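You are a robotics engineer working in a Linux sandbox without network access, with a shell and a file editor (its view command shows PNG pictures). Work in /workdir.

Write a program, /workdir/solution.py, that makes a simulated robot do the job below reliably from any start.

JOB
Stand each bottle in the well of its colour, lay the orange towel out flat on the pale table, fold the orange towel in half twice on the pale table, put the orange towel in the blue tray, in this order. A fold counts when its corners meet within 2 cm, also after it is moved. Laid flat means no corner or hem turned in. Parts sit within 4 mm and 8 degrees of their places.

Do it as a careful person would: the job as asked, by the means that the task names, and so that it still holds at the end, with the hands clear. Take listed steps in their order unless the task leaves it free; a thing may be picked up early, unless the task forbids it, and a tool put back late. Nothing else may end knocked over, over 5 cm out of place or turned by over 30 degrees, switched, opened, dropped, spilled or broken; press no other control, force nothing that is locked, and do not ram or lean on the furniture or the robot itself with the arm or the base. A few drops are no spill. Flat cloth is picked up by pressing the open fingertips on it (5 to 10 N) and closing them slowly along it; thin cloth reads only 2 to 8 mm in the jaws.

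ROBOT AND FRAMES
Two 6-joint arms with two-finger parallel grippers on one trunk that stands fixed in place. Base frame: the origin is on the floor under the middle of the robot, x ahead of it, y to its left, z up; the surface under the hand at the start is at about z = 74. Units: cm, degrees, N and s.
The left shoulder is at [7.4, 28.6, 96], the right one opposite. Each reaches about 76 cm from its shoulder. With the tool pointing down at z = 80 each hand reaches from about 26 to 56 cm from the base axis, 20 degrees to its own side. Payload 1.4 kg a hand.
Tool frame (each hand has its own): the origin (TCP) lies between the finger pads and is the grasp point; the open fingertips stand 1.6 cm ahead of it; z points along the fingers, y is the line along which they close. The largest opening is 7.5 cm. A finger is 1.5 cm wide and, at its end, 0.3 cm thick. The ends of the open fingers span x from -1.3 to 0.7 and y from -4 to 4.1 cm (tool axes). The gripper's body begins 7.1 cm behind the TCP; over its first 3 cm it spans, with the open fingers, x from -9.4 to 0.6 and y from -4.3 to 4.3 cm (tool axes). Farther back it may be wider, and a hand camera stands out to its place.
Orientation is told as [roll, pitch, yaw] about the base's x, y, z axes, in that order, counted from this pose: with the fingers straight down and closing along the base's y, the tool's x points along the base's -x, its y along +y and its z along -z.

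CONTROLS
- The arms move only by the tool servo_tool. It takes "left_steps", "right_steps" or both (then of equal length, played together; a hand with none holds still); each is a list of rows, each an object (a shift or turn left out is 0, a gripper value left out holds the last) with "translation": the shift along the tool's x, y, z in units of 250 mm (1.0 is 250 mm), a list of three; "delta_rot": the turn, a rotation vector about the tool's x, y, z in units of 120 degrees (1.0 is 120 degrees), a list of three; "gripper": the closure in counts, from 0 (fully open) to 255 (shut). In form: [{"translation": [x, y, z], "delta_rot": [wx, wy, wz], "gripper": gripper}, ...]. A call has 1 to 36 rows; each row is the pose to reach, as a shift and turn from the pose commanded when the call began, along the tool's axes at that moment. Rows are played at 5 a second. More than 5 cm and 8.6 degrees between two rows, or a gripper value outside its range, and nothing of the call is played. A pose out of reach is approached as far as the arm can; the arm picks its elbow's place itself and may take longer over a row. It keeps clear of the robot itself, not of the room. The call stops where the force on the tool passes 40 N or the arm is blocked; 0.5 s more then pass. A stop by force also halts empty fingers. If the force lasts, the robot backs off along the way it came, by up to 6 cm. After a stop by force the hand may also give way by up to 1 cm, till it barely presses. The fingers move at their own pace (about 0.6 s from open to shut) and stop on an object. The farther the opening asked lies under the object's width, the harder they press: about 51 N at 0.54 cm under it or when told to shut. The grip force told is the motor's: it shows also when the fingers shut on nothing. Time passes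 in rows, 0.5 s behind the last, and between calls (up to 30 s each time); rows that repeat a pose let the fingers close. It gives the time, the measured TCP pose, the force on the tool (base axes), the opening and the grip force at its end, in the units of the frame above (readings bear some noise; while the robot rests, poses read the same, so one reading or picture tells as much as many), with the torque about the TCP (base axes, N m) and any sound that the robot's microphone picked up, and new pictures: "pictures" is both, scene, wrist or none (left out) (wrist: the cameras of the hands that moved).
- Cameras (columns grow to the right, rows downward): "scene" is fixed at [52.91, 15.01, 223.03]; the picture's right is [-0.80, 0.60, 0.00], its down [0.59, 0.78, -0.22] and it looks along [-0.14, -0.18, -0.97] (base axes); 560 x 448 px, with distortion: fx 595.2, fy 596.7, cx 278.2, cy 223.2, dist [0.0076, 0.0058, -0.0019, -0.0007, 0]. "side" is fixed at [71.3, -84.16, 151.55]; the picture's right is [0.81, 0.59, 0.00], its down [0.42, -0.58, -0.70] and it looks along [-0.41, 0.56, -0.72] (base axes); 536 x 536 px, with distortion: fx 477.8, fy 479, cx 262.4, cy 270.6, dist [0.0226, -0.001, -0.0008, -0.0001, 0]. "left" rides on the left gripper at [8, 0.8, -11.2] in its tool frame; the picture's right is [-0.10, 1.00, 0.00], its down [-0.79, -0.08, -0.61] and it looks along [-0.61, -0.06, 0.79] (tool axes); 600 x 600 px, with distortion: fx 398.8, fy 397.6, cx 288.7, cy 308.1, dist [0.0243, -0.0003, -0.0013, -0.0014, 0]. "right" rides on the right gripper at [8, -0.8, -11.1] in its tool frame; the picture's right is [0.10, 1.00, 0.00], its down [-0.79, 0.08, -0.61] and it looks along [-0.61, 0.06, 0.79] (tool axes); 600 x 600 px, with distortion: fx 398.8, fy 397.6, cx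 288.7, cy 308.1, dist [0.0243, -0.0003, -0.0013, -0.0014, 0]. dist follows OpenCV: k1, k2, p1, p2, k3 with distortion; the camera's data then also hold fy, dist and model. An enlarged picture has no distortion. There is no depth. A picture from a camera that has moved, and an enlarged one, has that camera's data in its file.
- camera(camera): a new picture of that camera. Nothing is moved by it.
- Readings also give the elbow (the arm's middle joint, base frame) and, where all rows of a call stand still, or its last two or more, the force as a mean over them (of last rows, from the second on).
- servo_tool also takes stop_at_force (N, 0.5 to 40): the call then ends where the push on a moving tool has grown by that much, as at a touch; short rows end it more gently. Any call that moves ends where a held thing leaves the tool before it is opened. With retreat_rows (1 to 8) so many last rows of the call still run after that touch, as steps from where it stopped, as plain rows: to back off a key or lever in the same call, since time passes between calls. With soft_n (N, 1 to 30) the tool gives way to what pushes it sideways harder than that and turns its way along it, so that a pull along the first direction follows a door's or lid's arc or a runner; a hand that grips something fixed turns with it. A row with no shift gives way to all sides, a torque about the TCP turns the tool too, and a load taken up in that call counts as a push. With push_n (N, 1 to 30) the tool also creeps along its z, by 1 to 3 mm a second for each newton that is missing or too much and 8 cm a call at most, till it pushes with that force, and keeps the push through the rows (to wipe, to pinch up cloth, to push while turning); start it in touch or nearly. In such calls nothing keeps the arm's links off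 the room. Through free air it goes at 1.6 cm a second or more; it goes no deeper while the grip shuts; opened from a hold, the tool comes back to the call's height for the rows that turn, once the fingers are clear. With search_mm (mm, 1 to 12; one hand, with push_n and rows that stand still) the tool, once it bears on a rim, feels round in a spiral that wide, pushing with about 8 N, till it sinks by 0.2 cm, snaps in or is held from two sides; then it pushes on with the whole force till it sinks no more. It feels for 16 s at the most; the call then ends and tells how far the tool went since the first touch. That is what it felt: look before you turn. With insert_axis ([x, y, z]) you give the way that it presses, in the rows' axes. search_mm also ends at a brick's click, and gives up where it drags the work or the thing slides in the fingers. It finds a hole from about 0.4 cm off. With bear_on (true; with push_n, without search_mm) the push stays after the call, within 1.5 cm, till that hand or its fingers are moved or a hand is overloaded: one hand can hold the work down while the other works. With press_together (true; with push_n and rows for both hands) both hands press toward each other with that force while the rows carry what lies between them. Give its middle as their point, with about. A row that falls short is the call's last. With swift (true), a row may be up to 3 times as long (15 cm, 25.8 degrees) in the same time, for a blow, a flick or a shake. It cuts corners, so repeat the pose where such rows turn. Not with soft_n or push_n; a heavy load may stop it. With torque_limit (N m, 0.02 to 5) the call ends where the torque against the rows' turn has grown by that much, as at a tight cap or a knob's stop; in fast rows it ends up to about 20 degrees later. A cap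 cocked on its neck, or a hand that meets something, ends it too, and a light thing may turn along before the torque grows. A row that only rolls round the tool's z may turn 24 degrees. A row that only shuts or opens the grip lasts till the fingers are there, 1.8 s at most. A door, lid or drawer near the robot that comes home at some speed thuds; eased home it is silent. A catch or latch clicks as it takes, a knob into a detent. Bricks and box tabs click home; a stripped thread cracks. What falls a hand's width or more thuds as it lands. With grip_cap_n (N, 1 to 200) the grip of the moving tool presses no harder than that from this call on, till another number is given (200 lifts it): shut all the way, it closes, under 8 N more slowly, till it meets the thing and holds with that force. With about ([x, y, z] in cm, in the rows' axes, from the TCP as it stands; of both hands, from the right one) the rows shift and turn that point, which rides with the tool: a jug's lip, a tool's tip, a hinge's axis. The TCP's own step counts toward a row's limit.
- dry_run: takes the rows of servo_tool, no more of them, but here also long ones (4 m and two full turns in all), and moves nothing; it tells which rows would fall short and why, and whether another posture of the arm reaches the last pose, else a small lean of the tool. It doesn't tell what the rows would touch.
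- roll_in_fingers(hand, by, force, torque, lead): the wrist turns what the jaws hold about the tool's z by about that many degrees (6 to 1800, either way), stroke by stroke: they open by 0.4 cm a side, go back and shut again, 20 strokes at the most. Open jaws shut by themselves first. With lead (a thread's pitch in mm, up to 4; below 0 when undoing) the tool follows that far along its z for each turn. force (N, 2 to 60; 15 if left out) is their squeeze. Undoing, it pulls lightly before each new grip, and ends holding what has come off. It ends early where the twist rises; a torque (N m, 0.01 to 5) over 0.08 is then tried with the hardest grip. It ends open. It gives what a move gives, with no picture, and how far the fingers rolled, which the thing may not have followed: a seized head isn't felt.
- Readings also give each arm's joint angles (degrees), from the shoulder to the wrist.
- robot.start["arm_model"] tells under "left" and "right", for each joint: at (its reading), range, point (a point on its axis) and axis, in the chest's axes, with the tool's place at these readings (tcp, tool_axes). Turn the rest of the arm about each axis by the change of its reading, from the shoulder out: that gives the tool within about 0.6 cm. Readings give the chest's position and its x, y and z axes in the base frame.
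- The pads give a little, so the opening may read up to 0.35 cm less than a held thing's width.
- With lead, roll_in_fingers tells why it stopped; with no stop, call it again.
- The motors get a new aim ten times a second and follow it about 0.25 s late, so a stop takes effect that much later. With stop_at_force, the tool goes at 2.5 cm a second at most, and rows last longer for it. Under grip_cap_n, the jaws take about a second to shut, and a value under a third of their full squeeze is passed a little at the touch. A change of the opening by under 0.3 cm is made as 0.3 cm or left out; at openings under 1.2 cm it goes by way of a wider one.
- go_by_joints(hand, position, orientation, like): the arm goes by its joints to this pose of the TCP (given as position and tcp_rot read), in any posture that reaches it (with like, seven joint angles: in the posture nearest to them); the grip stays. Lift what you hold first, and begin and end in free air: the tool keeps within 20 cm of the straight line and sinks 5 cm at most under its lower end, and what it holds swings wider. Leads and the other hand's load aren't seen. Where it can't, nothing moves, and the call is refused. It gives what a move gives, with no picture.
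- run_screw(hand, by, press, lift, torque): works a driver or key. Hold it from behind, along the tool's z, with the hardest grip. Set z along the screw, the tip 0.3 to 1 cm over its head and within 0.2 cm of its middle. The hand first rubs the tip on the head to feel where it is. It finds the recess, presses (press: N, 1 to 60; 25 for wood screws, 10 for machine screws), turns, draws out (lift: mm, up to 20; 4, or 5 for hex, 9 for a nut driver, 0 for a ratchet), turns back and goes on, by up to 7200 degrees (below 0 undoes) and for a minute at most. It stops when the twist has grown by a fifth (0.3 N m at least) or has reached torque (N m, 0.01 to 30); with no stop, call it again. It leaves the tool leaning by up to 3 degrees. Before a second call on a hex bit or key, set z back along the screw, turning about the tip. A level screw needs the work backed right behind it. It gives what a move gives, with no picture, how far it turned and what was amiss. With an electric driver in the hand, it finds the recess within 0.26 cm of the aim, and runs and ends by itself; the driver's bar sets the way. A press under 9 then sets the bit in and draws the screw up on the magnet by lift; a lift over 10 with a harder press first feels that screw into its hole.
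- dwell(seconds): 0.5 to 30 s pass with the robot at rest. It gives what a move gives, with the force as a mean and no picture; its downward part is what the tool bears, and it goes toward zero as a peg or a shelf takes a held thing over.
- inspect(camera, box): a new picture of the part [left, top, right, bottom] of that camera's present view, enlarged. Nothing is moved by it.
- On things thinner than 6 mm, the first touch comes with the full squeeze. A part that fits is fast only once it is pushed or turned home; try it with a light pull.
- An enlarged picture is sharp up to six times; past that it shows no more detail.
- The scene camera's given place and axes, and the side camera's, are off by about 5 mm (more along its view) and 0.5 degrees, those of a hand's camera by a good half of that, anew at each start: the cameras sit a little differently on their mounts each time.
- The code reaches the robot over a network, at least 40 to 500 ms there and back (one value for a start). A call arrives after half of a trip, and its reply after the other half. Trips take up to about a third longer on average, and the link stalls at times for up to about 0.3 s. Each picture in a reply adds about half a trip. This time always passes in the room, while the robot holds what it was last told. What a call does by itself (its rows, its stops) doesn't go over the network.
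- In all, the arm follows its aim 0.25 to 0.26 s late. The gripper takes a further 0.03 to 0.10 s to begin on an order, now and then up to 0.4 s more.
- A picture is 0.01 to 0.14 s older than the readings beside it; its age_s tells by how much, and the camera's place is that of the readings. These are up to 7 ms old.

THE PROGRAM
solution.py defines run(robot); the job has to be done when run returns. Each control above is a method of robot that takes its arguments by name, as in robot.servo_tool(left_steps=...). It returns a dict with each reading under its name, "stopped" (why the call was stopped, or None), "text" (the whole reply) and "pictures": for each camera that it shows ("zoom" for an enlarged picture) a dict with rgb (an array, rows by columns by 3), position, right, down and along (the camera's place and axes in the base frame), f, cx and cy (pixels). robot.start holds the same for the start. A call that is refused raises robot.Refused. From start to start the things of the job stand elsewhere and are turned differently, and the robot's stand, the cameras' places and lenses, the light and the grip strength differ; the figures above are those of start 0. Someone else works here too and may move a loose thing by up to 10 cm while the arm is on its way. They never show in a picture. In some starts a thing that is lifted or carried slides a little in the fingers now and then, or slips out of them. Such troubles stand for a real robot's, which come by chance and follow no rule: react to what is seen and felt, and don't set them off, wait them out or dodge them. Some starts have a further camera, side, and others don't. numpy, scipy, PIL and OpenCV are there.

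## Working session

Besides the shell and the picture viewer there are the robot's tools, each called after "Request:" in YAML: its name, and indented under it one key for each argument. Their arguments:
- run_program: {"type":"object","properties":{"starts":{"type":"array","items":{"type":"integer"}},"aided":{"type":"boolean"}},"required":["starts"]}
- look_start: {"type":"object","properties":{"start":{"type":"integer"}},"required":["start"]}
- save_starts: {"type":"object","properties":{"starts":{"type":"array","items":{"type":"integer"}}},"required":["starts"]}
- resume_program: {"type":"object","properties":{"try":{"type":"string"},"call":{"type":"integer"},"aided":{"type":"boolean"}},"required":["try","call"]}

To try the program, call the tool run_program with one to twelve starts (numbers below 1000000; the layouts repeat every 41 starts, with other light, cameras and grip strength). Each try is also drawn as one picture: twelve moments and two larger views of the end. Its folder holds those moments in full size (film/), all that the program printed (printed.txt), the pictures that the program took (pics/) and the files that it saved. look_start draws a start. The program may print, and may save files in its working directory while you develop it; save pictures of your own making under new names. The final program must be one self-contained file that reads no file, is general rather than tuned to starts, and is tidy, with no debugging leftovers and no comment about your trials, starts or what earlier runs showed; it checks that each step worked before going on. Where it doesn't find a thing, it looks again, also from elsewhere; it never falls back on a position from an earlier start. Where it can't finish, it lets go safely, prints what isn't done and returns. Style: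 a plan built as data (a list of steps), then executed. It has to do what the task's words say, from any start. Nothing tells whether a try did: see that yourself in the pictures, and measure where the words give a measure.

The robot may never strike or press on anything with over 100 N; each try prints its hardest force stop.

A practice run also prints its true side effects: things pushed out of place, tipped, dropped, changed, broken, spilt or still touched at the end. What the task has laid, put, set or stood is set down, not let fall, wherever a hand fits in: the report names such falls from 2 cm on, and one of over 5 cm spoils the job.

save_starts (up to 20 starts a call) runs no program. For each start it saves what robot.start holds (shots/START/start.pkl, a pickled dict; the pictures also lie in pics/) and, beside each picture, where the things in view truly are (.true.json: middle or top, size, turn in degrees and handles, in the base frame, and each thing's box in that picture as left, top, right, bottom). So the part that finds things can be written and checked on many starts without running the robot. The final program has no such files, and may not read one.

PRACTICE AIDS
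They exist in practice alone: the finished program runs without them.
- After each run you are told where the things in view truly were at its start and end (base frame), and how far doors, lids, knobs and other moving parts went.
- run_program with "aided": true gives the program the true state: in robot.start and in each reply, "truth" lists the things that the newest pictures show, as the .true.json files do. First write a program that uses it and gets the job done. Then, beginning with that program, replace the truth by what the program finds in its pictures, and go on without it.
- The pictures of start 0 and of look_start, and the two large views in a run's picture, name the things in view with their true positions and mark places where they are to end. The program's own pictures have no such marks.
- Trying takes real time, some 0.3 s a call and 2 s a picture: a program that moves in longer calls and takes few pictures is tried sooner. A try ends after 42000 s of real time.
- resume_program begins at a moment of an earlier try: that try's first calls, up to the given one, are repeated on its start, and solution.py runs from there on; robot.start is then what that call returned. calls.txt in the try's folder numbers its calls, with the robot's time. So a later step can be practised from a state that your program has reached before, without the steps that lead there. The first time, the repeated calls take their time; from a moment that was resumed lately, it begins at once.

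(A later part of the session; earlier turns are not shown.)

```bash
cd /workdir; sed -n 420,743p src/p8_towel.py
```

```text
        if 20.5 < span < 31.5:
            return yaws, span
        if length < TRUE_DIAGONAL:
            high, yaw = low, yaws[low]
    raise Trouble("no short edge of the towel came to hand")


def shake_out(rig, room, lane, yaws, span):
    """Lay the hanging towel away from the robot, so that its free end lies open."""
    for speed, rest, places in LAYING_AWAY:
        carry(rig, [station(yaws, lane, *place, span, 0, 60) for place in places], room.obstacles(),
              speed=speed, rest=rest)
    let_go(rig, dict.fromkeys(yaws, -lane.R[:, 0]), room.obstacles())


def hand_span(rig):
    return norm(rig.arms["left"].tip - rig.arms["right"].tip)


def lift_edge(rig, room, lane, corners):
    """Lift the towel by the corners of its near edge; gives the hands' yaws, and their span when taut."""
    line, pinches, then = edge_between(*corners), {}, {}
    for (hand, side), corner in zip(HANDS.items(), corners):
        anchor = corner + line.R @ [3.5, -2.7 * side, LAYER]
        pinches[hand] = Pinch(anchor, bearing(line.R[:, 0]) - side * SPLAY, 5.8, 1.5)
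        end = Pose(placed(lane, local(line, anchor) + 3 * UP), lane.R)
        then[hand] = joined(end, inverted(Pose(anchor, line.R)))
    poses, _ = take_corners(rig, room, corners, pinches, then, 6)
    yaws = {hand: yaw_to_cloth(pinches[hand], poses[hand]) for hand in HANDS}
    span = TOWEL_WIDTH + 0.8 - norm(corners[0] - corners[1]) + hand_span(rig)
    carry(rig, [station(yaws, line, 4, 9, span, -SPLAY, 30), station(yaws, line, 8, 28, span, -SPLAY / 2, 45)],
          room.obstacles(), speed=16)
    return yaws, span


def draw_out(rig, room, lane, yaws, span):
    """Set the hanging towel's free end down far away, and draw the rest back to the robot."""
    over, obstacles = partial(station, yaws, lane), room.obstacles()
    reach = next(ahead for ahead in np.arange(52, 0, -0.5) if all(
        norm((placed(lane, [ahead, side * span / 2, 0]) - shoulder(hand))[:2]) < HIGH_REACH
        for hand, side in HANDS.items()))
    carry(rig, [over(26, 47, span, 0, 60), over(reach, 45.5, span, 0, 60)], obstacles, speed=16, rest=4)
    carry(rig, [over(reach - back, height, span, 0, 60) for back, height in ((0, 43.3), (3, 41.3), (7, 38.5))],
          obstacles, speed=6)
    carry(rig, [over(reach - 19, 27, span, -10, 45), over(max(reach - 30, 14), 16, span, -20, 30),
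                over(9.3, 7, span, -SPLAY, 20), over(3.4, 1.6, span, -SPLAY, 15)],
          obstacles + [PLATE_BERTH._replace(rounding=3.8)], speed=11)
    dbg_hold(rig)  #dbg
    let_go(rig, {hand: -lane.R @ heading(-side * SPLAY) for hand, side in HANDS.items()},
           obstacles, (0.7, 1.8))


def flatten_towel(rig, room):
    """Hanging free opens one end of the towel, so it is laid out one way and then the other."""
    lane, edge = plan_lane(room.obstacles())[1], room.layers == 1 and open_edge(room.towel)
    room.tries["edge"] += 1
    if edge and room.tries["edge"] == 2:
        slide_towel(rig, room, edge_between(*edge), 6, [(5, 11), (5, 9)])
        return
    if edge and room.tries["edge"] < 5:
        yaws, span = lift_edge(rig, room, lane, edge)
        lay_out = draw_out if room.laid is shake_out else shake_out
    else:
        yaws, span = take_short_edge(rig, room, lane)
        lay_out = shake_out
    room.laid, room.tries["edge"] = lay_out, 0
    lay_out(rig, room, lane, yaws, span)
    dbg("LAID", lay_out.__name__)  #dbg
    survey_towel(rig, room)


def lies_flat(room):
    sharp = [corner for corner in find_corners(room.towel) if corner.flaw < 8]
    return (len(sharp) == 4 and has_size(room, WHOLE_WIDTH, WHOLE_LENGTH, 1.5)
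            and area_within(room.top.points) > 0.98 * area_within(room.towel.points))


# ---------------------------------------------------------------- folding and putting away

# Both folds go across the towel's length. A fold across the first one would leave the inner layers
# too long by the way round its crease, and so push their corners apart.
WHOLE_WIDTH, WHOLE_LENGTH = (27.8, 31.6), (43.5, 46.2)
HALF_LENGTH, QUARTER_LENGTH = (20.0, 23.8), (8.8, 13.4)
# Carrying bows the folded towel, and rounds off its ends.
STRIP_WIDTH, STRIP_RAGGEDNESS = (25.8, 31.6), 3.2
FOLD_TOLERANCE = 2.0

# A fold lifts so many layers, with pinches (depth, opening, tilt) that are set in from the sides.
# The hands rise to the places (ahead, height) of lift, then follow arc to where the far edge is,
# and end short of it and to its left. They draw the edge between them taut by so much.
# A pinch that is thicker than the layers has rolled them up, and they unroll by a multiple of that:
# forward or back, as the hand leans.
Fold = namedtuple("Fold", "layers pinch inset lift arc short aside taut unroll")
FIRST_FOLD = Fold(1, (4.2, 6.2, 3.0), 2.7, [(0, 9), (-3.5, 21.5)],
                  [(-18, 16), (-9, 13.5), (-3, 6.5)], (0.65, 0.5), 0.2, 0.5, (0, 0))
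SECOND_FOLD = Fold(2, (4.4, 6.7, 8.0), 2.7, [(1.5, 5), (4, 7)],
                   [(-6.5, 8), (-3.5, 6.5), (-1.5, 4.3)], (0.0, 0.3), 0.0, 0.3, (-1, 2.5))
END_PINCH = (5.6, 7.4, 15)
SHARES = np.linspace(0, 1, 7)


def plan_slide(rig, obstacles, frames, twist, spots):
    """The cost and the hands' ways for sliding the towel through frames by two spots on it."""
    yaw, lean, later = combinations(range(-180, 180, 15), *[range(-36, 37, 12)] * 2)[..., None]
    R = attitude(yaw + SHARES * twist, lean + SHARES * (later - lean))
    ways = {hand: tip_pose(frames.p + frames.R @ spot, R) for hand, spot in zip(HANDS, spots)}
    return best_pair(ways, {
        hand: (np.hypot(lean, later)[:, 0] / 30) ** 2
        + awkwardness(rig, hand, way, obstacles, 6.0).max(1)
        + awkwardness(rig, hand, aloft(chosen(way, np.s_[:, 0])), obstacles, 6.0)
        for hand, way in ways.items()})


def slide_towel(rig, room, now, place, holds):
    """Press open fingers on the towel at one of these holds (ahead, aside), and slide it into the lane.

    If need be, it is turned only a part of the way.
    """
    obstacles, plans, height = room.obstacles(), [], max(room.layers, 2) * LAYER
    lane = plan_lane(obstacles)[1]
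    path = np.outer(np.minimum(2 * SHARES, 1), placed(lane, [place, 0, 0]) - now.p)
    for part, (ahead, aside) in itertools.product((1, 0.5), holds):
        twist = part * wrapped(bearing(lane.R[:, 0]) - bearing(now.R[:, 0]))
        frames = Pose(now.p + path, turn("z", SHARES * twist) @ now.R)
        plans.append(plan_slide(rig, obstacles, frames, twist, [[ahead, aside, height], [ahead, -aside, height]]))
        dbg("slide", ahead, aside, twist, plans[-1][0], {h: (yaw_of(w.R)[[0, -1]], w.R[[0, -1], 2, 0]) for h, w in plans[-1][1].items()})  #dbg
        if plans[-1][0] < 4:
            break
    cost, ways = min(plans, key=itemgetter(0))
    if np.isinf(cost):
        raise Trouble("the towel cannot be slid from where it lies")
    hover(rig, {hand: chosen(way, 0) for hand, way in ways.items()}, obstacles, 6.0)
    rig.travel({hand: [chosen(way, 0)] for hand, way in ways.items()}, speed=8, loaded=True)
    rig.travel({hand: [chosen(way, k) for k in (0, 0, 0, *range(len(way.p)))]
                for hand, way in ways.items()}, speed=5, push_n=2)
    rig.move({hand: [shifted(arm.aim, 2.5 * UP)] for hand, arm in rig.arms.items()})
    survey_towel(rig, room)


def edge_pinches(fold, corners):
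    """The pinches at the towel's near corners, and the motion that takes each to the fold's end."""
    near, (depth, opening, tilt), pinches, then = edge_between(*corners[:2]), fold.pinch, {}, {}
    for (hand, side), corner in zip(HANDS.items(), corners):
        anchor = corner + near.R @ [depth, -side * fold.inset, fold.layers * LAYER]
        pinches[hand] = Pinch(anchor, bearing(near.R[:, 0]), opening, tilt)
        end = Pose(anchor + near.R @ [8 + 13 / fold.layers, 0, 2], near.R @ turn("y", -10 - 10 * side))
        then[hand] = joined(end, inverted(Pose(anchor, near.R)))
    return pinches, then


def taut_line(rig, poses, pinned, taut):
    """The line between two pinches, and a maker of stations at places (ahead, rise) over any line.

    The hands turn about the line between them only, or the cloth would go slack and ruck up.
    """
    held = edge_between(*(arm.tip for arm in rig.arms.values()))
    span = norm((pinned["left"] - pinned["right"])[:2]) + taut
    return held, lambda line, places: [
        ({hand: Pose(placed(line, [ahead, side * span / 2, rise]), line.R @ held.R.T @ poses[hand].R)
          for hand, side in HANDS.items()}, 5) for ahead, rise in places]


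def fold_over(rig, room, fold):
    """Lay the towel's near edge on its far one."""
    sheet, obstacles, height = fit_sheet(room.towel), room.obstacles(), fold.layers * LAYER
    near, (pinches, then) = edge_between(*sheet.corners[:2]), edge_pinches(fold, sheet.corners)
    poses, pinned = take_corners(rig, room, sheet.corners, pinches, then, 1.5)
    dbg("layers", [a.opening for a in rig.arms.values()], [(pinned[h] - c) @ near.R for h, c in zip(HANDS, sheet.corners)])  #dbg
    shorts = fold.short + fold.unroll * np.clip([arm.opening - LAYER for arm in rig.arms.values()], -0.2, 0.35)
    held, arc = taut_line(rig, poses, pinned, fold.taut)
    carry(rig, arc(held, fold.lift), obstacles, 0.03, speed=12)
    view = rig.look(placed(near, rectangle(30, 38) + [26 / fold.layers, 0, 0]))
    far = find_far_edge(find_towel(view, partial(behind_arms, rig), height), near, sheet.sides[2] + 0.3)
    dbg("far edge", far.p, local(edge_between(*sheet.corners[[3, 2]]), far.p), bearing(far.R[:, 0]) - bearing(sheet.corners[3] - sheet.corners[2]) + 90)  #dbg
    dbg_side(rig, 18)  #dbg
    end = edge_between(*(
        placed(far, (pinned[hand] - corner) @ near.R * [-1, 1, 0] + [-short, side * sheet.sides[0] / 2 + fold.aside, 0])
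        for (hand, side), corner, short in zip(HANDS.items(), sheet.corners, shorts)))
    carry(rig, arc(end, fold.arc), obstacles, 0.03, speed=10)
    carry(rig, arc(end, [(0, 0.8 + 2 * height)]), obstacles, 0.03, speed=5)
    dbg_hold(rig, True)  #dbg
    room.layers = 2 * fold.layers
    room.under = placed(far, np.outer([1, -1], [0, sheet.sides[2] / 2 + 0.15, 0]))
    let_go(rig, dict.fromkeys(HANDS, far.R[:, 0]), obstacles, (2.2, 3.3))
    survey_towel(rig, room)


def measure_fold(room):
    """Tell from a fresh fold's top layer, and from the far corners that it covered, how well they meet."""
    pose = fit_sheet(room.towel).pose
    top, widest = corner_reach(room.top.points, pose), corner_reach(room.towel.points, pose, 2.6)
    under, room.under = np.minimum(corner_reach(room.under, pose), widest), None
    covered = room.stack[:room.layers // 2]
    room.stack = np.r_[covered - covered.max(0), [(top - under)[:2] - [-0.2, 0.15]]]
    room.gap = norm(room.stack[:, None] - room.stack).max()
    dbg("MEASURED", room.layers // 2, *(room.stack[1:] - room.stack[0]).reshape(-1, 2), room.gap)  #dbg


def corners_meet(room):
    """Whether the last fold measured well, and no layer has slid out since.

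    Each time that the towel had to be unfolded again, a little more is let pass.
    """
    pose, limit = fit_sheet(room.towel).pose, FOLD_TOLERANCE + 0.1 * (room.tries["unfolding"] - 2)
    bared = norm(corner_reach(room.towel.points, pose, 2.6) - corner_reach(room.top.points, pose))
    return room.gap < limit and bared.max() < limit + 0.4


def lies_in_reach(rig, room, fold):
    """Whether the towel lies well for a fold; with each attempt, less is asked."""
    pinches, then = edge_pinches(fold, fit_sheet(room.towel).corners)
    room.tries[fold.layers] += 1
    dbg("in reach", fold.layers, plan_pinches(rig, pinches, room.obstacles(), 1.5, then, play=5)[0])  #dbg
    return plan_pinches(rig, pinches, room.obstacles(), 1.5, then, play=5)[0] < 12 * room.tries[fold.layers]


def fold_towel(fold, rig, room):
    """Fold the towel, or first slide it to where the hands have the room for that."""
    if lies_in_reach(rig, room, fold):
        fold_over(rig, room, fold)
    else:
        slide_towel(rig, room, fit_sheet(room.towel).pose, 23, [(ahead / fold.layers, 10) for ahead in (10, 7, 4)])


def has_size(room, across, ahead, ragged=2.4):
    """Whether the towel is a neat rectangle whose sides are within these bounds."""
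    sheet = fit_sheet(room.towel)
    least, most = np.transpose(2 * [across, ahead])
    return sheet.ragged < ragged and np.all((least < sheet.sides) & (sheet.sides < most))


def is_halved(room):
    return has_size(room, WHOLE_WIDTH, HALF_LENGTH) and corners_meet(room)


def is_quartered(room):
    """Whether the towel is folded twice, and does not lie over the tray's rim."""
    return (any(has_size(room, *sides, STRIP_RAGGEDNESS)
                for sides in itertools.permutations([STRIP_WIDTH, QUARTER_LENGTH]))
            and corners_meet(room) and not 0.1 < room.in_tray() < 0.97)


def is_stowed(room):
    return room.in_tray() > 0.5 and is_quartered(room)


def before_towel(room, nearer, aside):
    """The tray's frame if it stands alongside the folded towel, between that and the robot."""
    near = edge_between(*fit_sheet(room.towel).corners[:2])
    return frame(placed(near, [-nearer, aside, 0]), bearing(near.R[:, 0]) - 90)


def over_tray(tray):
    """The line in the tray on which the towel is laid: toward the far wall, well off the robot's plate."""
    return Pose(placed(tray, [0, 2.8, 0]), tray.R @ turn("z", 90))


def end_pinches(room, tray):
    """The folded towel's ends, the pinches there, and the motion that takes each into the tray."""
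    sheet, (depth, *jaws) = fit_sheet(room.towel), END_PINCH
    ends = [edge_between(*sheet.corners[pair]) for pair in ([3, 0], [1, 2])]
    pinches = {hand: Pinch(placed(end, [depth, 0, 3.3 * LAYER]), bearing(end.R[:, 0]), *jaws)
               for hand, end in zip(HANDS, ends)}
    then = joined(shifted(over_tray(tray), 4 * UP), inverted(sheet.pose))
    return ends, pinches, dict.fromkeys(HANDS, then)


def cost_of_putting(rig, room, tray, margin):
    """How awkward it is to take the folded towel's ends if the tray stands there, give or take a margin."""
    _, pinches, then = end_pinches(room, tray)
    obstacles = room.obstacles(but=["tray"]) + [slab(tray, TRAY_SIZE + [2 * margin, 2 * margin, 0], 0.5, 0.8)]
    return plan_pinches(rig, pinches, obstacles, 2, then, play=6.6)[0]


def tray_is_near(rig, room):
    return (is_quartered(room) and tray_is_at(room, before_towel(room, 16, -2), 9)
            and cost_of_putting(rig, room, room.tray, 0) < 14 * (1 + room.tries["ends"]))


def fetch_tray(rig, room):
    """Bring the tray to where both hands reach it, or first slide the towel to where that can be done."""
    goals = [before_towel(room, *place) for place in ((15, -2), (17.5, -2), (15.5, -6))]
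    costs = [plan_tray_way(room, goal)[0] + cost_of_putting(rig, room, goal, 0.8) for goal in goals]
    room.tries["ends"] += 1
    dbg("fetch", np.array(costs))  #dbg
    if min(costs) < 14 * room.tries["ends"]:
        move_tray(rig, room, goals[np.argmin(costs)])
    elif not has_room(room):
        make_room(rig, room)
    else:
        slide_towel(rig, room, fit_sheet(room.towel).pose, 25 + 2 * (room.tries["ends"] % 3), [(0, 11), (-2, 9)])


def left_lying(view, end, side):
    """Whether a layer still lies on the table under a lifted end of the folded towel."""
    probes = placed(end, at_height(combinations(np.linspace(1.2, 2.4, 7), side * np.linspace(0.3, 3.3, 16)).T, 0.5))
    dbg("left lying", side, np.mean(sample(coloured(view, "orange", 1.1), view.pixel(probes))))  #dbg
    return np.mean(sample(coloured(view, "orange", 1.1), view.pixel(probes))) > 0.3


def put_in_tray(rig, room):
    """Carry the folded towel by all the layers of both ends; those of a loose end would slide apart."""
    (ends, pinches, then), misses = end_pinches(room, room.tray), room.misses
    poses, pinned = take_corners(rig, room, [end.p for end in ends], pinches, then, 2)
    dbg("layers", [a.opening for a in rig.arms.values()], [a.tip - pinned[h] for h, a in rig.arms.items()])  #dbg
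    held, arc = taut_line(rig, poses, pinned, 0.6)
    obstacles = room.obstacles(but=["tray"]) + tray_walls(room.tray)
    line, missed = over_tray(room.tray), False
    if misses < 3:
        missed = any(left_lying(rig.hand_view(hand), end, side) for (hand, side), end in zip(HANDS.items(), ends))
    if missed:
        line, room.misses = held, misses + 1
        print("A layer of the towel was left lying; putting the others back.")
    else:
        carry(rig, arc(held, [(-1, 9), (-5, 10)]) + arc(line, [(2.5, 10)]), obstacles, 0.3, speed=9)
        dbg_hold(rig, True)  #dbg
        carry(rig, arc(line, [(1.2, 6)]), obstacles, 0.3, speed=6)
    carry(rig, arc(line, [(0.3, 3.2), (0, 2.6)]), obstacles, 0.3, speed=6)
    dbg_side(rig, 18)  #dbg
    let_go(rig, {hand: side * line.R[:, 1] for hand, side in HANDS.items()}, obstacles)
    survey_towel(rig, room)
    dbg("IN TRAY", room.in_tray(), local(room.tray, room.towel.points).min(0), local(room.tray, room.towel.points).max(0))  #dbg
```

```bash
cd /workdir; python3 dev/u1.py 090; python3 dev/t1.py 090 59 | cut -c1-200 | head -70
```

```text
090/101 [] 217 [47.4 -3.4] lean 0.03 0.09 drag -0.73 -0.15 jaw [0.99, 1.08] 
        L[-0.5  0.9][-0.5  0.9] 1.0 R[ 0.0 -1.4][ 0.0  0.0] 1.4  -> L[ 0.1  2.4][ 1.1  1.4] 2.4 R[ 0.7 -1.5][ 0.7 -0.2] 1.6 
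090/102 [] 295 [ 48.6 -15.4] lean 0.21 0.1 drag 0.69 0.11 jaw [1.25, 1.48] 
        L[-0.1  0.2][-0.1  0.2] 0.2 R[-0.6  1.1][-0.6  1.1] 1.3  -> L[ 1.0  1.2][ 1.0  1.2] 1.6 R[-1.0  0.4][ 0.0  0.0] 1.1 
090/103 [] 387 [49.9 -1.8] lean 0.11 -0.01 drag -0.06 -0.93 jaw [1.31, 0.86] 
        L[-0.1  0.2][ 1.0 -0.3] 1.2 R[ 0.2 -0.9][ 0.9 -0.6] 1.1  -> L[-0.1  0.6][ 1.0  0.1] 1.3 R[ 0.5 -0.1][ 1.1  0.3] 1.1 
090/104 [] 750 [51.0 -5.2] lean 0.18 0.02 drag 0.59 -0.41 jaw [1.51, 1.19] 
        L[ 0.6 -0.6][ 0.8 -0.8] 1.1 R[-0.4  0.5][-0.4  0.5] 0.6  -> L[ 0.8 -0.5][ 0.8 -0.5] 0.9 R[ 0.6  1.3][ 0.6  1.3] 1.4 
090/82 [] 466 [47.3 -9.7] lean 0.11 -0. drag 0.02 -0.35 jaw [0.94, 1.48] 
        L[ 0.1 -0.6][ 0.0  0.0] 0.6 R[-0.5  0.1][ 0.0  0.0] 0.5  -> L[ 0.4  0.1][ 0.4  0.1] 0.4 R[-0.4 -0.4][ 0.0  0.0] 0.6 
090/90 [] 480 [ 49.5 -14.8] lean 0.31 0.09 drag 1.35 0.15 jaw [0.81, 1.58] 
        L[-0.4 -0.3][ 0.0  0.0] 0.5 R[-0.5 -0.0][ 0.0  0.0] 0.5  -> L[-0.2  0.3][-0.2  0.3] 0.4 R[-0.8 -0.4][ 0.0  0.0] 0.9 
090/95 [] 503 [ 48.2 -12.0] lean 0.11 -0.02 drag 0.04 -0.88 jaw [1.08, 1.33] 
        L[ 0.1 -0.4][ 0.0  0.0] 0.4 R[ 0.0 -0.6][ 0.0  0.0] 0.6  -> L[ 0.6 -0.8][ 0.3 -0.0] 1.0 R[-0.1 -0.1][ 0.0  0.0] 0.1 
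090/96 [] 641 [ 48.7 -10.6] lean 0.19 0.01 drag 0.42 -0.12 jaw [1.44, 1.56] 
        L[-0.3 -0.3][ 0.0  0.0] 0.4 R[-0.2 -0.5][ 0.0  0.0] 0.5  -> L[ 0.3  1.9][ 0.3  1.9] 1.9 R[-0.2 -0.1][ 0.0  0.0] 0.2 
090/97 [] 411 [ 48.5 -11.7] lean 0.2 0. drag 0.87 -0.32 jaw [1.34, 1.4] 
        L[ 0.3 -0.8][ 0.0  0.0] 0.9 R[-0.1  0.0][ 0.0  0.0] 0.1  -> L[ 0.1 -0.4][ 0.0  0.0] 0.4 R[-0.0 -0.4][ 0.0  0.0] 0.4 
090/98 [] 389 [49.6 -7.7] lean 0.09 -0. drag 0.76 -0.27 jaw [1.26, 1.55] 
        L[ 0.1 -0.2][ 0.0  0.0] 0.2 R[-0.4  0.2][ 0.0  0.0] 0.4  -> L[ 0.2 -0.6][ 0.0  0.0] 0.6 R[ 0.9  1.2][ 0.9  1.2] 1.5 
090/99 [] 993 [48.6 -8.2] lean 0.11 0.08 drag 0.08 -0.3 jaw [1.44, 0.91] 
        L[ 0.0  0.1][ 0.9 -0.6] 1.1 R[-0.1 -1.0][ 0.0  0.0] 1.0  -> L[ 0.0  0.7][ 0.8 -0.1] 1.1 R[ 0.1 -0.4][-0.4  0.7] 1.2 
090_start59 b !stopped in row 3 (left hand): th b b !the purple bottle does not go in b !stopped in row 4 (left hand): th b b b b b FLAT@381[247] L44 S16 L40 L47 !no tip of the towel is in reach FLAT@
```

```bash
cd /workdir; python3 dev/t1.py 090 | cut -c1-900; grep -E "TROUBLE" runs/090_start59/log.txt | cut -c1-170
```

```text
090_start59 b !stopped in row 3 (left hand): th b b !the purple bottle does not go in b !stopped in row 4 (left hand): th b b b b b FLAT@381[247] L44 S16 L40 L47 !no tip of the towel is in reach FLAT@590[332] !the hanging towel's end is out o FLAT@643[355] L24 L45 !out of reach FLAT@784[416] !stopped in row 3 (left hand): th FLAT@811[432] L43 L49 S23 shake FLAT@995[506] L41 !a pinch missed the cloth, or a l FLAT@1090[546] L29 L52 S25 shake FLAT@1258[610] L50 !no tip of the towel is in reach FLAT@1355[651] L50 S25 shake FLAT@1452[689] L51 !no tip of the towel is in reach FLAT@1528[719] L49 S25 shake FLAT@1627[757] L51 !no tip of the towel is in reach FLAT@1692[786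] L39 L48 S21 shake FLAT@1859[851] draw_ FLAT@1903[869] L50 !no tip of the towel is in reach FLAT@1977[899] L46 !no tip of the towel is in reach FLAT@2049[928] !out of reach FLAT@2076[943] !out of reach FLAT@2098[958] !out of rea

090_start82 b !stopped in row 3 (left hand): th b b b b b !stopped in row 4 (left hand): th b FLAT@325[188] !the right hand missed the hangin FLAT@455[243] L33 L50 S21 shake FLAT@638[308] L46 S14 !the hanging towel's end is out o FLAT@780[361] L50 S25 shake FLAT@887[399] draw_ F1@939[417] gap0.62 F2@982[436] gap1.66 FETCH@1024[454] PUT@1052[466] BACK@1092[485] END 1118 

090_start90 b b b b b ROOM@212[137] FLAT@239[150] L45 S26 shake FLAT@354[191] L50 S25 shake FLAT@462[230] draw_ FLAT@510[248] shake FLAT@554[266] draw_ F1@600[284] gap0.85 F2@640[302] gap1.88 FLAT@681[320] L31 !the left hand holds no cloth FLAT@758[347] L29 L49 S24 shake FLAT@944[414] draw_ F1@992[432] gap0.76 F2@1034[450] gap0.81 FETCH@1075[468] PUT@1103[480] BACK@1143[500] END 1170 

090_start95 b b b b b b b b b b b b b b b b !the blue bottle does not go into b FLAT@522[383] L50 S26 shake FLAT@625[423] !the towel's corners are out of r FLAT@630[428] slide FLAT@649[437] draw_ F1@692[455] gap0.86 F2@728[473] gap1.09 FETCH@760[491] PUT@781[503] BACK@813[522] END 833 

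090_start96 b b b b b ROOM@195[114] FLAT@221[127] L44 S25 shake FLAT@346[169] !the towel's corners are out of r FLAT@353[174] slide FLAT@379[183] draw_ F1@431[201] gap0.71 F2@478[219] gap2.22 FLAT@522[237] L29 L47 !no tip of the towel is in reach FLAT@692[296] L45 S30 shake FLAT@817[338] L51 S27 shake FLAT@941[379] draw_ F1@995[397] gap1.51 F2@1041[415] gap2.2 FLAT@1086[433] L30 L27 L49 !the right hand holds no cloth FLAT@1350[530] L52 S26 shake FLAT@1480[575] draw_ F1@1533[593] gap0.77 F2@1580[611] gap1.83 FETCH@1624[629] PUT@1653[641] BACK@1695[660] END 1720 

090_start97 b b b b b !no grip takes the red bottle to b !the blue bottle does not go into b !the blue bottle cannot be made o b !the blue bottle is not where it b FLAT@354[239] L51 S32 L52 S27 shake FLAT@537[309] draw_ FLAT@581[327] shake FLAT@621[345] draw_ F1@664[363] gap0.56 F2@698[381] gap0.85 FETCH@728[399] PUT@750[411] BACK@781[430] END 800 

090_start98 b b !the blue bottle does not go into b b !stopped in row 4 (left hand): th b !stopped in row 3 (left hand): th b b b b FLAT@381[241] L45 S25 shake FLAT@498[283] L50 S26 shake FLAT@605[323] draw_ F1@652[341] gap0.51 F2@690[359] gap1.13 FETCH@724[377] PUT@749[389] BACK@785[408] END 809 

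090_start99 b b b b b !the purple bottle is not in sigh b !the purple bottle lies where no b b !the purple bottle lies where no b !the purple bottle lies where no b !the purple bottle lies where no b !the purple bottle lies where no b !the purple bottle lies where no b !the purple bottle lies where no b !the purple bottle lies where no b !the purple bottle lies where no b !the purple bottle lies where no b !the purple bottle lies where no b !the purple bottle lies where no b !the purple bottle lies where no b !the purple bottle lies where no b !the purple bottle lies where no b !the purple bottle lies where no b !the purple bottle lies where no b !the purple bottle lies where no b !the purple bottle lies where no b !the purple bottle lies where no b !the purple bottle lies where no b !the purple bottle lies where no b !the purple bottle lies where no b !the purple bottle lies where no FL

090_start101 b b b b b FLAT@139[110] L50 S26 shake FLAT@247[150] draw_ F1@293[168] gap1.58 F2@330[187] gap1.59 FETCH@363[205] PUT@385[217] BACK@419[236] END 438 

090_start102 b b b b b ROOM@262[154] FLAT@288[167] L49 S25 shake FLAT@408[207] !stopped in row 3 (right hand): t FLAT@435[220] slide FLAT@458[229] draw_ F1@509[247] gap1.35 F2@553[265] gap1.35 FETCH@597[283] PUT@625[295] BACK@668[314] END 694 

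090_start103 b !stopped in row 4 (left hand): th b b b !stopped in row 4 (left hand): th b !the red bottle cannot be made ou b !stopped in row 4 (left hand): th b b b FLAT@391[258] L44 S25 shake FLAT@524[307] !the towel's corners are out of r FLAT@529[312] slide FLAT@552[321] draw_ F1@596[339] gap0.99 F2@632[357] gap1.23 FETCH@664[375] PUT@687[387] BACK@720[406] END 742 

090_start104 b b b b b FLAT@183[138] L48 !a pinch missed the cloth, or a l FLAT@277[176] slide FLAT@293[185] !a pinch missed the cloth, or a l FLAT@323[201] !a pinch missed the cloth, or a l FLAT@353[217] !a pinch missed the cloth, or a l RESURVEY FLAT@378[232] !a pinch missed the cloth, or a l FLAT@406[245] !a pinch missed the cloth, or a l FLAT@430[258] !a pinch missed the cloth, or a l FLAT@456[271] !a pinch missed the cloth, or a l FLAT@481[284] !stopped in row 8 (left hand): th FLAT@504[296] L50 !the right hand holds no cloth FLAT@608[335] L37 L52 S27 shake FLAT@784[403] !a pinch missed the cloth, or a l FLAT@815[419] slide FLAT@834[428] !a pinch missed the cloth, or a l RESURVEY FLAT@864[446] !a pinch missed the cloth, or a l FLAT@896[462] !stopped in row 7 (left hand): th FLAT@919[474] L51 S26 shake FLAT@1030[514] draw_ F1@1076[532] gap0.41 F2@1114[550] gap2.97 FLAT@1149[568] L34 

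[29 48s] TROUBLE stopped in row 3 (left hand): the held thing left the tool; the commanded pose is now the measured one 
[65 114s] TROUBLE the purple bottle does not go into its well 
[81 148s] TROUBLE stopped in row 4 (left hand): the held thing left the tool; the commanded pose is now the measured one 
[325 580s] TROUBLE no tip of the towel is in reach 
[347 625s] TROUBLE the hanging towel's end is out of reach 
[404 762s] TROUBLE out of reach 
[424 800s] TROUBLE stopped in row 3 (left hand): the force on the tool passed its limit at 40 N (the readings are from after the stop); the commanded pose is now the meas
[540 1081s] TROUBLE a pinch missed the cloth, or a layer of it 
[644 1344s] TROUBLE no tip of the towel is in reach 
[712 1518s] TROUBLE no tip of the towel is in reach 
[779 1682s] TROUBLE no tip of the towel is in reach 
[892 1967s] TROUBLE no tip of the towel is in reach 
[921 2038s] TROUBLE no tip of the towel is in reach 
[937 2071s] TROUBLE out of reach 
[952 2093s] TROUBLE out of reach 
[968 2115s] TROUBLE out of reach 
[984 2138s] TROUBLE out of reach 
[1000 2161s] TROUBLE out of reach 
[1016 2184s] TROUBLE out of reach 
[1032 2206s] TROUBLE out of reach 
[1048 2229s] TROUBLE out of reach 
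[1064 2252s] TROUBLE out of reach 
[1094 2322s] TROUBLE no tip of the towel is in reach 
```

```bash
cd /workdir; grep -E "^\[(64[0-4]|71[0-2]|77[7-9]|89[0-2]|92[0-1]|93[0-7]) " runs/090_start59/log.txt | grep -v " mv " | cut -c1-170 | head -70; python3 - <<'EOF'
import sys
sys.path.insert(0,'/workdir/dev')
from v import *
V=views('090_start59')
print(V[0].pose.p, [(v.n,v.name) for v in V if any(a-3<=v.n<=a for a in (325,644,712,779,892,921,928))])
EOF
```

```text
[644 1344s] TROUBLE no tip of the towel is in reach 
[712 1518s] TROUBLE no tip of the towel is in reach 
[779 1682s] tip left [ 32.67 -16.26  75.4 ] 28 inf
[779 1682s] tip left [ 33.24 -16.23  75.4 ] 55 inf
[779 1682s] tip left [ 33.02 -16.    75.4 ] -1 inf
[779 1682s] tip left [ 35.77 -17.89  75.4 ] 47 inf
[779 1682s] tip left [ 33.23 -13.97  75.4 ] -7 inf
[779 1682s] TROUBLE no tip of the towel is in reach 
[892 1967s] TROUBLE no tip of the towel is in reach 
[921 2038s] TROUBLE no tip of the towel is in reach 
[932 2065s] dragged [array([ 1.48, -0.06, -1.17])] [0.27]
[937 2071s] TROUBLE out of reach 
[-33.09 -93.6  192.09] [(325, 'scene'), (644, 'scene'), (712, 'scene'), (779, 'scene'), (892, 'scene'), (921, 'scene'), (927, 'scene'), (928, 'scene')]
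```

```bash
cd /workdir; python3 dev/c2.py 3 500 090_start59:644,712,779,892,921,928; grep -E "^\[(64[0-4]|93[0-8]) " runs/090_start59/log.txt | cut -c1-170 | head -30; cat src/p6_towel_see.py | head -75
```

```text
[640 1340s]    mv l tip [60.12 -4.27 80.36] err [ 0.1  -0.27  0.37] 0.79 F [-3.7  2.2  1.9] w 0.2   ['stops so far: 11, the hardest at 56 N']
[640 1340s]    mv r tip [ 32.43 -28.81  83.25] err [ 0.42 -0.79  0.24] 1.29 F [ 0.3 -0.3 -0.5] w 0.27   ['stops so far: 11, the hardest at 56 N']
[641 1342s]    mv l tip [61.49 -5.62 81.57] err [ 0.08 -0.18  0.41] 0.48 F [-4.2  4.2  1.3] w 5.44   ['stops so far: 11, the hardest at 56 N']
[642 1344s]    mv l tip [61.49 -4.54 84.89] err [ 0.05 -0.17  0.  ] 0.49 F [-0.7 -0.8 -1. ] w 5.44   ['stops so far: 11, the hardest at 56 N']
[643 1344s]    mv l tip [58.51 -4.64 88.27] err [ 0.07 -0.28  0.28] 0.37 F [ 4.9 -3.9 -0.4] w 5.44   ['stops so far: 11, the hardest at 56 N']
[644 1344s] TROUBLE no tip of the towel is in reach 
[930 2060s]    mv r tip [42.16 -5.43 80.29] err [ 0.19 -0.01  0.26] 0.39 F [0.6 1.1 0.5] w 6.22   ['stops so far: 11, the hardest at 56 N']
[931 2062s]    mv r tip [42.17 -5.48 75.19] err [ 0.2  -0.06  0.16] 0.38 F [-0.6 -0.6  0.8] w 6.22   ['stops so far: 11, the hardest at 56 N']
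[932 2065s]    mv r tip [41.29 -7.54 74.39] err [ 1.29  0.17 -0.25] 3.26 F [ 2.2  5.1 11.8] w 0.27 {'push_n': 6, 'insert_axis': [-0.20588830853489698, -0.1391731009600654
[932 2065s] dragged [array([ 1.48, -0.06, -1.17])] [0.27]
[933 2066s]    mv r tip [40.22 -7.84 77.  ] err [-1.   -0.31 -0.88] 0.48 F [-0.8 -0.3 -1.7] w 0.24   ['stops so far: 11, the hardest at 56 N']
[934 2068s]    mv l tip [14.69  4.66 97.58] err [ -6.38 -24.43 -43.64] 154.77 F [-1.5  2.5 -0.7] w 5.03   ['left hand out of reach, approached as far as the arm can: row 
[935 2068s]    mv l tip [14.7   4.66 97.59] err [ -6.37 -24.43 -43.63] 154.77 F [-0.5  1.2 -1. ] w 5.03   ['left hand out of reach, approached as far as the arm can: row 
[936 2069s]    mv l tip [14.7   4.66 97.59] err [ -6.37 -24.43 -43.63] 154.77 F [-0.7  0.1 -1.3] w 5.03   ['left hand out of reach, approached as far as the arm can: row 
[937 2071s]    mv l tip [ 8.37  4.12 97.99] err [ 0.11  0.   -0.04] 0.25 F [ 0.  -1.9  0. ] w 5.03   ['stops so far: 11, the hardest at 56 N']
[937 2071s] TROUBLE out of reach 
[938 2073s]    mv l tip [ 8.37  4.12 97.99] err [ 0.12 -0.01 -0.03] 0.18 F [-0.4 -0.6  1.2] w 5.03   ['stops so far: 11, the hardest at 56 N']
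[938 2073s]   carry [('r', array([40.23, -7.82, 77.16]), array([0., 0., 0.]))] 0.0
[938 2073s]   carry [('r', array([40.23, -7.82, 77.5 ]), array([0., 0., 0.]))] 0.0
# ---------------------------------------------------------------- seeing the towel

TOWEL_LENGTH, TOWEL_WIDTH, LAYER = 44.8, 29.8, 0.6
# Points of the outline, anticlockwise and a quarter of a cm apart, and which of them are truly
# the towel's edge rather than that of the picture or of an arm.
Outline = namedtuple("Outline", "points sure")
# inward halves the corner; flaw is near 0 where it is square and sharp, with straight sides.
Corner = namedtuple("Corner", "point inward angle flaw")
# Corners and sides run anticlockwise from the near left; ragged is the outline's distance from them.
Sheet = namedtuple("Sheet", "pose corners sides ragged")


def find_towel(view, hidden, height=LAYER):
    """The towel's outline in a view; hidden tells which points of the table cannot be seen."""
    orange = coloured(view, "orange")
    parts = patches(morph(mask_from_above(view, orange, TABLE), cv2.MORPH_OPEN, 3), 900)
    if not parts:
        raise Trouble("the orange towel is not in sight")
    extent = TABLE.point(np.argwhere(parts[0]))
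    grid = Grid(extent.min(0) - 5, extent.max(0) + 5, 0.08)
    mask = morph(mask_from_above(view, orange, grid, TABLE_Z + 0.7 * height), cv2.MORPH_OPEN, 2)
    points = traced(mask, grid)
    beside = points + 0.7 * unit(np.cross(np.roll(points, -2, 0) - np.roll(points, 2, 0), UP))
    on_wood = minimum_filter1d(sample(wooden(view), view.pixel(beside)), 7, mode="wrap") > 0.9
    return Outline(points, view.shows(points, 4) & (on_wood | ~hidden(points)))


def traced(mask, grid):
    contours = cv2.findContours(mask.astype(np.uint8), cv2.RETR_EXTERNAL, cv2.CHAIN_APPROX_NONE)[0]
    if not contours:
        raise Trouble("the orange towel cannot be made out")
    points = smoothed(grid.point(max(contours, key=cv2.contourArea)[:, 0, ::-1]), 2)
    along = np.r_[0, np.cumsum(norm(np.diff(points, axis=0)))]
    return np.stack([np.interp(np.arange(0, along[-1], 0.25), along, v) for v in points.T], -1)


def sharp_edges(shade, step):
    """How much more a picture changes across a short line than it does round about."""
    offsets, rises = at_height(step * (np.indices((31, 31)).T - 15), 0), []
    for facing in range(0, 180, 12):
        across, along, _ = (offsets @ turn("z", facing)).T
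        kernels = (across * np.exp(-(across / width) ** 2 - (along / 0.7) ** 2) for width in (0.13, 0.45))
        fine, broad = (cv2.filter2D(shade, -1, kernel / np.sum(kernel * across)) for kernel in kernels)
        rises.append(np.minimum(abs(fine), (fine - broad) * np.sign(fine)))
    return np.max(rises, axis=0)


def find_top(view, outline, height):
    """The outline of the towel's top layer, whose edges shade the layers under it."""
    grid, z = Grid(outline.points.min(0) - 2, outline.points.max(0) + 2, 0.08), TABLE_Z + height
    cloth = mask_from_above(view, coloured(view, "orange"), grid, z)
    green = view.from_above(view.rgb[..., 1].astype(np.float32), grid, z)
    edges = sharp_edges(np.log(green + 10), grid.step)
    plain = morph(cloth & (edges < 2.4 * np.median(edges[cloth])), cv2.MORPH_ERODE, 3)
    points = traced(morph((patches(plain) or [plain])[0], cv2.MORPH_DILATE, 6) & cloth, grid)
    return Outline(points, view.shows(points, 4))


def smoothed(loop, sigma):
    return gaussian_filter1d(loop, sigma, axis=0, mode="wrap")


def area_within(points):
    return np.cross(points, np.roll(points, -1, 0))[:, 2].sum() / 2


def find_corners(outline):
    """All places where the outline juts out."""
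    loop = smoothed(outline.points, 1.2)
    near, middle, far = (np.array([np.roll(loop, -k, 0), np.roll(loop, k, 0)]) for k in (4, 10, 16))
    sides = unit(far - near)
    angle = (bearing(sides[1]) - bearing(sides[0])) % 360
    bent = norm(np.cross(middle - near, sides)).sum(0)
    blunt = norm(np.cross(outline.points - near, sides)).sum(0)
    flaw = ((angle - 88) / 15) ** 2 + (bent / 0.2) ** 2 + (np.maximum(blunt - 0.25, 0) / 0.3) ** 2
```

View /workdir/viz/a.jpg

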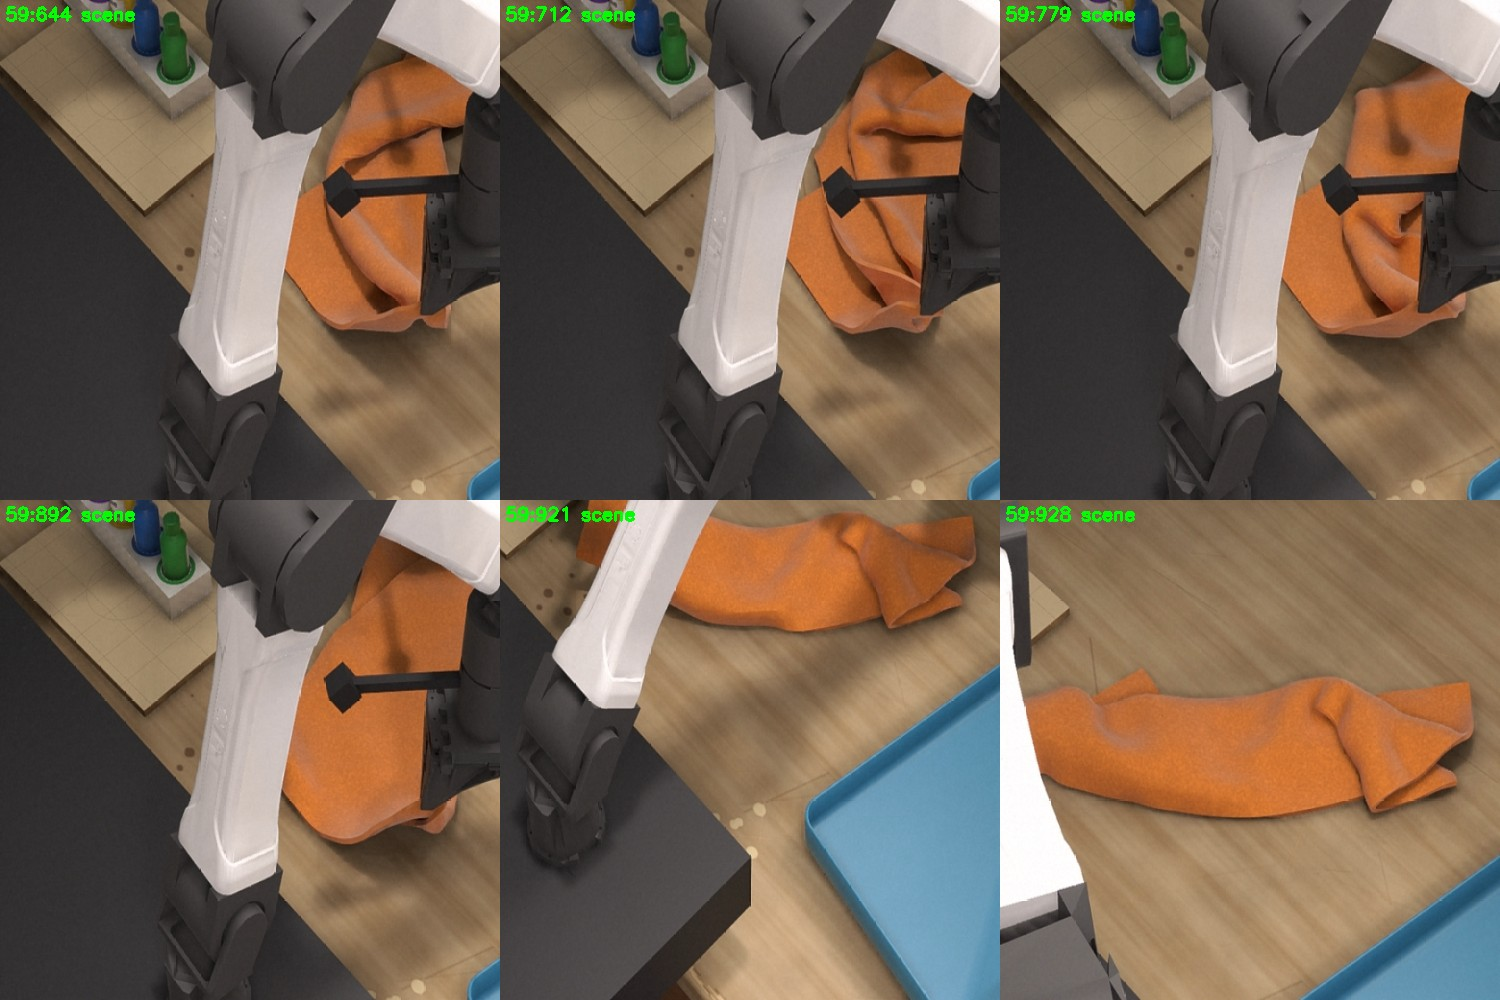

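```bash
cd /workdir; sed -n 66,197p src/p2_reach.py; grep -E "^\[(92[2-9]|934) " runs/090_start59/log.txt | cut -c1-420
```

```text
def opposite(hand):
    return "right" if hand == "left" else "left"


def tightness(gap):
    return np.where(gap > 0.15, 5 * np.clip(1 - gap / 2.5, 0, 1) ** 2, np.inf)


def awkwardness(rig, hand, poses, obstacles, opening=None, other=None):
    """A cost for each pose that rises near obstacles and the joints' ends, to infinity."""
    slack = rig.arms[hand].slack(poses) - 2 * rig.declined
    if rig.declined:
        obstacles = obstacles + [OWN_BODY[0]._replace(rounding=1.5 + 0.7 * rig.declined)]
    cost = np.where(slack > 1.5, 4 * np.clip(1 - slack / 14, 0, 1) ** 2, np.inf)
    fit = np.isfinite(cost)
    if fit.any():
        cost[fit] += tightness(clearance(hand, chosen(poses, fit), obstacles, opening, other))
    return cost


def swing(hand, a, b, count):
    """Waypoints from pose a to pose b, with all joints turning evenly."""
    return [forward(hand, q)
            for q in np.linspace(inverse(hand, a), inverse(hand, b), count + 1)[1:]]


def route(rig, hand, goal, obstacles):
    """Six waypoints that take a raised hand to a raised goal, clear of the obstacles."""
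    arm = rig.arms[hand]
    straight = arm.between(arm.aim, goal, np.arange(1, 7) / 6)
    ends = inverse(hand, stacked([arm.aim, goal]))
    ways = [swing(hand, arm.aim, goal, 6), [chosen(straight, k) for k in range(6)]]
    for facing in (-20 * HANDS[hand], ends[:, 0].mean()):
        ahead = forward(hand, [facing, 12, 96, 62, 0, ends[:, 5].mean()])
        ways.append(swing(hand, arm.aim, ahead, 3) + swing(hand, ahead, goal, 3))

    def risk(way):
        poses = stacked([pose for a, b in zip([arm.aim] + way, way) for pose in swing(hand, a, b, 2)])
        room = np.minimum(clearance(hand, poses, obstacles, arm.opening),
                          3 + poses.p[:, 2] - min(arm.aim.p[2], goal.p[2], TRAVEL_Z + 3))
        return round(np.sum(np.maximum(1.5 - room, 0) ** 3))

    return min(ways, key=risk)


def approach(rig, goals, obstacles, **options):
    """Take raised hands to raised goals: together, or else one after the other, or else back again."""
    def ways(hands):
        return {hand: route(rig, hand, goals[hand], obstacles) for hand in hands}

    def astray(hand):
        return norm(rig.arms[hand].pose.p - goals[hand].p) > 2

    starts = {hand: rig.arms[hand].aim for hand in goals}
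    stopped = rig.move(ways(goals), **options)
    if stopped == OUT_OF_REACH:
        for hand in (*goals, *goals):
            stopped = rig.move(ways([hand]), **options)
    for hand in filter(astray, goals):
        stopped = stopped or rig.move({hand: [goals[hand]]}, **options)
    if stopped or any(map(astray, goals)):
        for hand, start in starts.items():
            rig.move({hand: route(rig, hand, start, obstacles)})
        raise Trouble(stopped or "the arms are in each other's way")


def descend(rig, hand, goal, tolerance):
    """Ease a hand straight down to its goal."""
    above = rig.arms[hand].pose.p[2] - goal.p[2]
    if above > 2:
        rig.go(hand, *(shifted(goal, z * UP) for z in (0.6 * above, 1.2, 0)))
    rig.settle(hand, goal, tolerance)


def raise_hands(rig, obstacles, hands=tuple(HANDS)):
    """Draw low hands up to the height at which they pass over everything."""
    ways = {}
    for hand in hands:
        arm = rig.arms[hand]
        if arm.joints[3] < FOREARM_BEND:
            rig.bend_elbow(hand)
        rise = TRAVEL_Z - placed(arm.aim, FINGERTIP)[2]
        if rise > 1:
            shift = at_height(combinations((-6, -3, 0, 3, 6), (-6, -3, 0, 3, 6)).T, rise)
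            turns = np.tile(arm.aim.R, (len(shift), 1, 1))
            cost = norm(shift[:, :2]) + sum(np.minimum(awkwardness(
                rig, hand, Pose(arm.aim.p + share * shift, turns), obstacles, arm.opening), 30)
                for share in (0.3, 0.6, 1))
            ways[hand] = [shifted(arm.aim, shift[cost.argmin()])]
    if ways and rig.move(ways):
        for hand, way in ways.items():
            rig.move({hand: way})


# Joint angles that hold an arm folded back, over the robot's own plate or stretched out aside.
# The first ones make way best.
RESTING = {"left": [(-6, -55, 135, -60, 0, 0)] + [(facing, -3, 103, 70, 0, 0) for facing in (-60, -85)],
           "right": [(facing, -3, 103, 70, 0, 0) for facing in (-50, -90, -115)] + [(-35, 38, 62, 60, 0, 0)]}


def make_way(rig, hand, obstacles):
    """Rest a raised hand on its own side, unless it is there already."""
    if HANDS[hand] * rig.arms[hand].pose.p[1] < 25:
        approach(rig, {hand: forward(hand, RESTING[hand][0])}, obstacles)


def hidden_by(hand, pose, eye, points):
    """Which points an arm in this pose hides from the eye."""
    centres, radii = arm_balls(hand, pose, hand_balls())
    centres = np.vstack([centres, np.linspace(centres[-1], shoulder(hand), 6)]) - eye
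    widths = np.arcsin(np.minimum((np.r_[radii, [ARM_RADIUS] * 6] + 1.5) / norm(centres), 1))
    return (unit(points - eye) @ unit(centres).T > np.cos(widths)).any(-1)


def behind_arms(rig, points):
    return np.any([hidden_by(hand, arm.pose, rig.scene.pose.p, points)
                   for hand, arm in rig.arms.items()], axis=0)


def clear_view(rig, points, obstacles, hands=tuple(HANDS)):
    """Rest those arms that hide any of these points from the scene camera; they must be raised."""
    ways = {}
    for hand in hands:
        now = inverse(hand, rig.arms[hand].aim)
        best = min([now] + RESTING[hand], key=lambda q: 1e-4 * np.abs(now - q).max()
                   + hidden_by(hand, forward(hand, q), rig.scene.pose.p, points).mean())
        if best is not now:
            ways[hand] = route(rig, hand, forward(hand, best), obstacles)
    if ways:
        rig.travel(ways)


[922 2040s]    mv r tip [ 63.17 -26.84  87.97] err [0.03 0.   0.05] 0.01 F [ 0.4 -0.4 -0.6] w 5.03   ['stops so far: 11, the hardest at 56 N']
[922 2040s]   carry [('l', array([32.05, -4.17, 81.58]), array([0., 0., 0.]))] 0.0
[922 2040s]   carry [('l', array([32.05, -4.17, 77.5 ]), array([0., 0., 0.]))] 0.01
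[923 2042s]    mv l tip [32.03 -4.47 78.  ] err [-0.01 -0.29  0.51] 0.87 F [-0.6  1.6  1.4] w 0.27   ['stops so far: 11, the hardest at 56 N']
[924 2043s]    mv l tip [31.91 -4.32 77.97] err [-0.1   0.14 -0.04] 0.43 F [ 1.4 -0.5  0.6] w 5.03   ['stops so far: 11, the hardest at 56 N']
[924 2043s]    mv r tip [ 63.16 -26.84  88.  ] err [0.02 0.   0.08] 0.01 F [0.5 0.  0. ] w 5.03   ['stops so far: 11, the hardest at 56 N']
[925 2044s]    mv l tip [31.9  -4.47 87.46] err [-0.11 -0.02 -0.55] 0.61 F [ 0.2 -0.1 -0.7] w 5.03   ['stops so far: 11, the hardest at 56 N']
[926 2049s]    mv l tip [ 8.35  4.22 98.34] err [0.08 0.11 0.31] 0.52 F [ 0.7 -1.9 -0.8] w 5.03   ['stops so far: 11, the hardest at 56 N']
[926 2049s]    mv r tip [ -5.22 -53.36  98.39] err [-0.23  0.21  0.36] 0.25 F [-0.5 -1.9  0.8] w 5.03   ['stops so far: 11, the hardest at 56 N']
[927 2049s] tray 0.12 [ 40.78 -53.54  74.  ] 171.92 2.83
[928 2049s] TOWEL area 453.58 at [ 44.74 -18.11] 44.11 sides [39.4   5.21 42.38  7.32] ragged 5.25 flaws [30.7, 18.2, 3.9, 12.0, 0.5, 1.1, 31.3]
[928 2049s]       TRUE [ 43.5  -5.2  74.3  26.3  -4.7  74.3  56.7 -35.1  75.1  65.7 -29.   75. ] top 78.2 open 0.38 gaps03,12,01,23 [32.55 42.99 17.21 10.87]
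[928 2049s] TOP 0.91 [0.84 0.04] [0.64 0.2 ] [0.74 0.49] [1.33 2.55] 1 inf
[928 2049s] STEP lay the towel out flat 17
[928 2049s] tip right [39.61 -7.42 75.4 ] -142 1.07
[929 2058s]    mv r tip [42.16 -5.48 88.98] err [ 0.18 -0.06  0.06] 0.52 F [-3.5 -4.3 -1. ] w 6.22   ['stops so far: 11, the hardest at 56 N']
[934 2068s]    mv l tip [14.69  4.66 97.58] err [ -6.38 -24.43 -43.64] 154.77 F [-1.5  2.5 -0.7] w 5.03   ['left hand out of reach, approached as far as the arm can: row 2 (row 2: the arm would meet the other arm; short by 0.6 cm and 1.0 degrees)', 'stops so far: 11, the hardest at 56 N']
```

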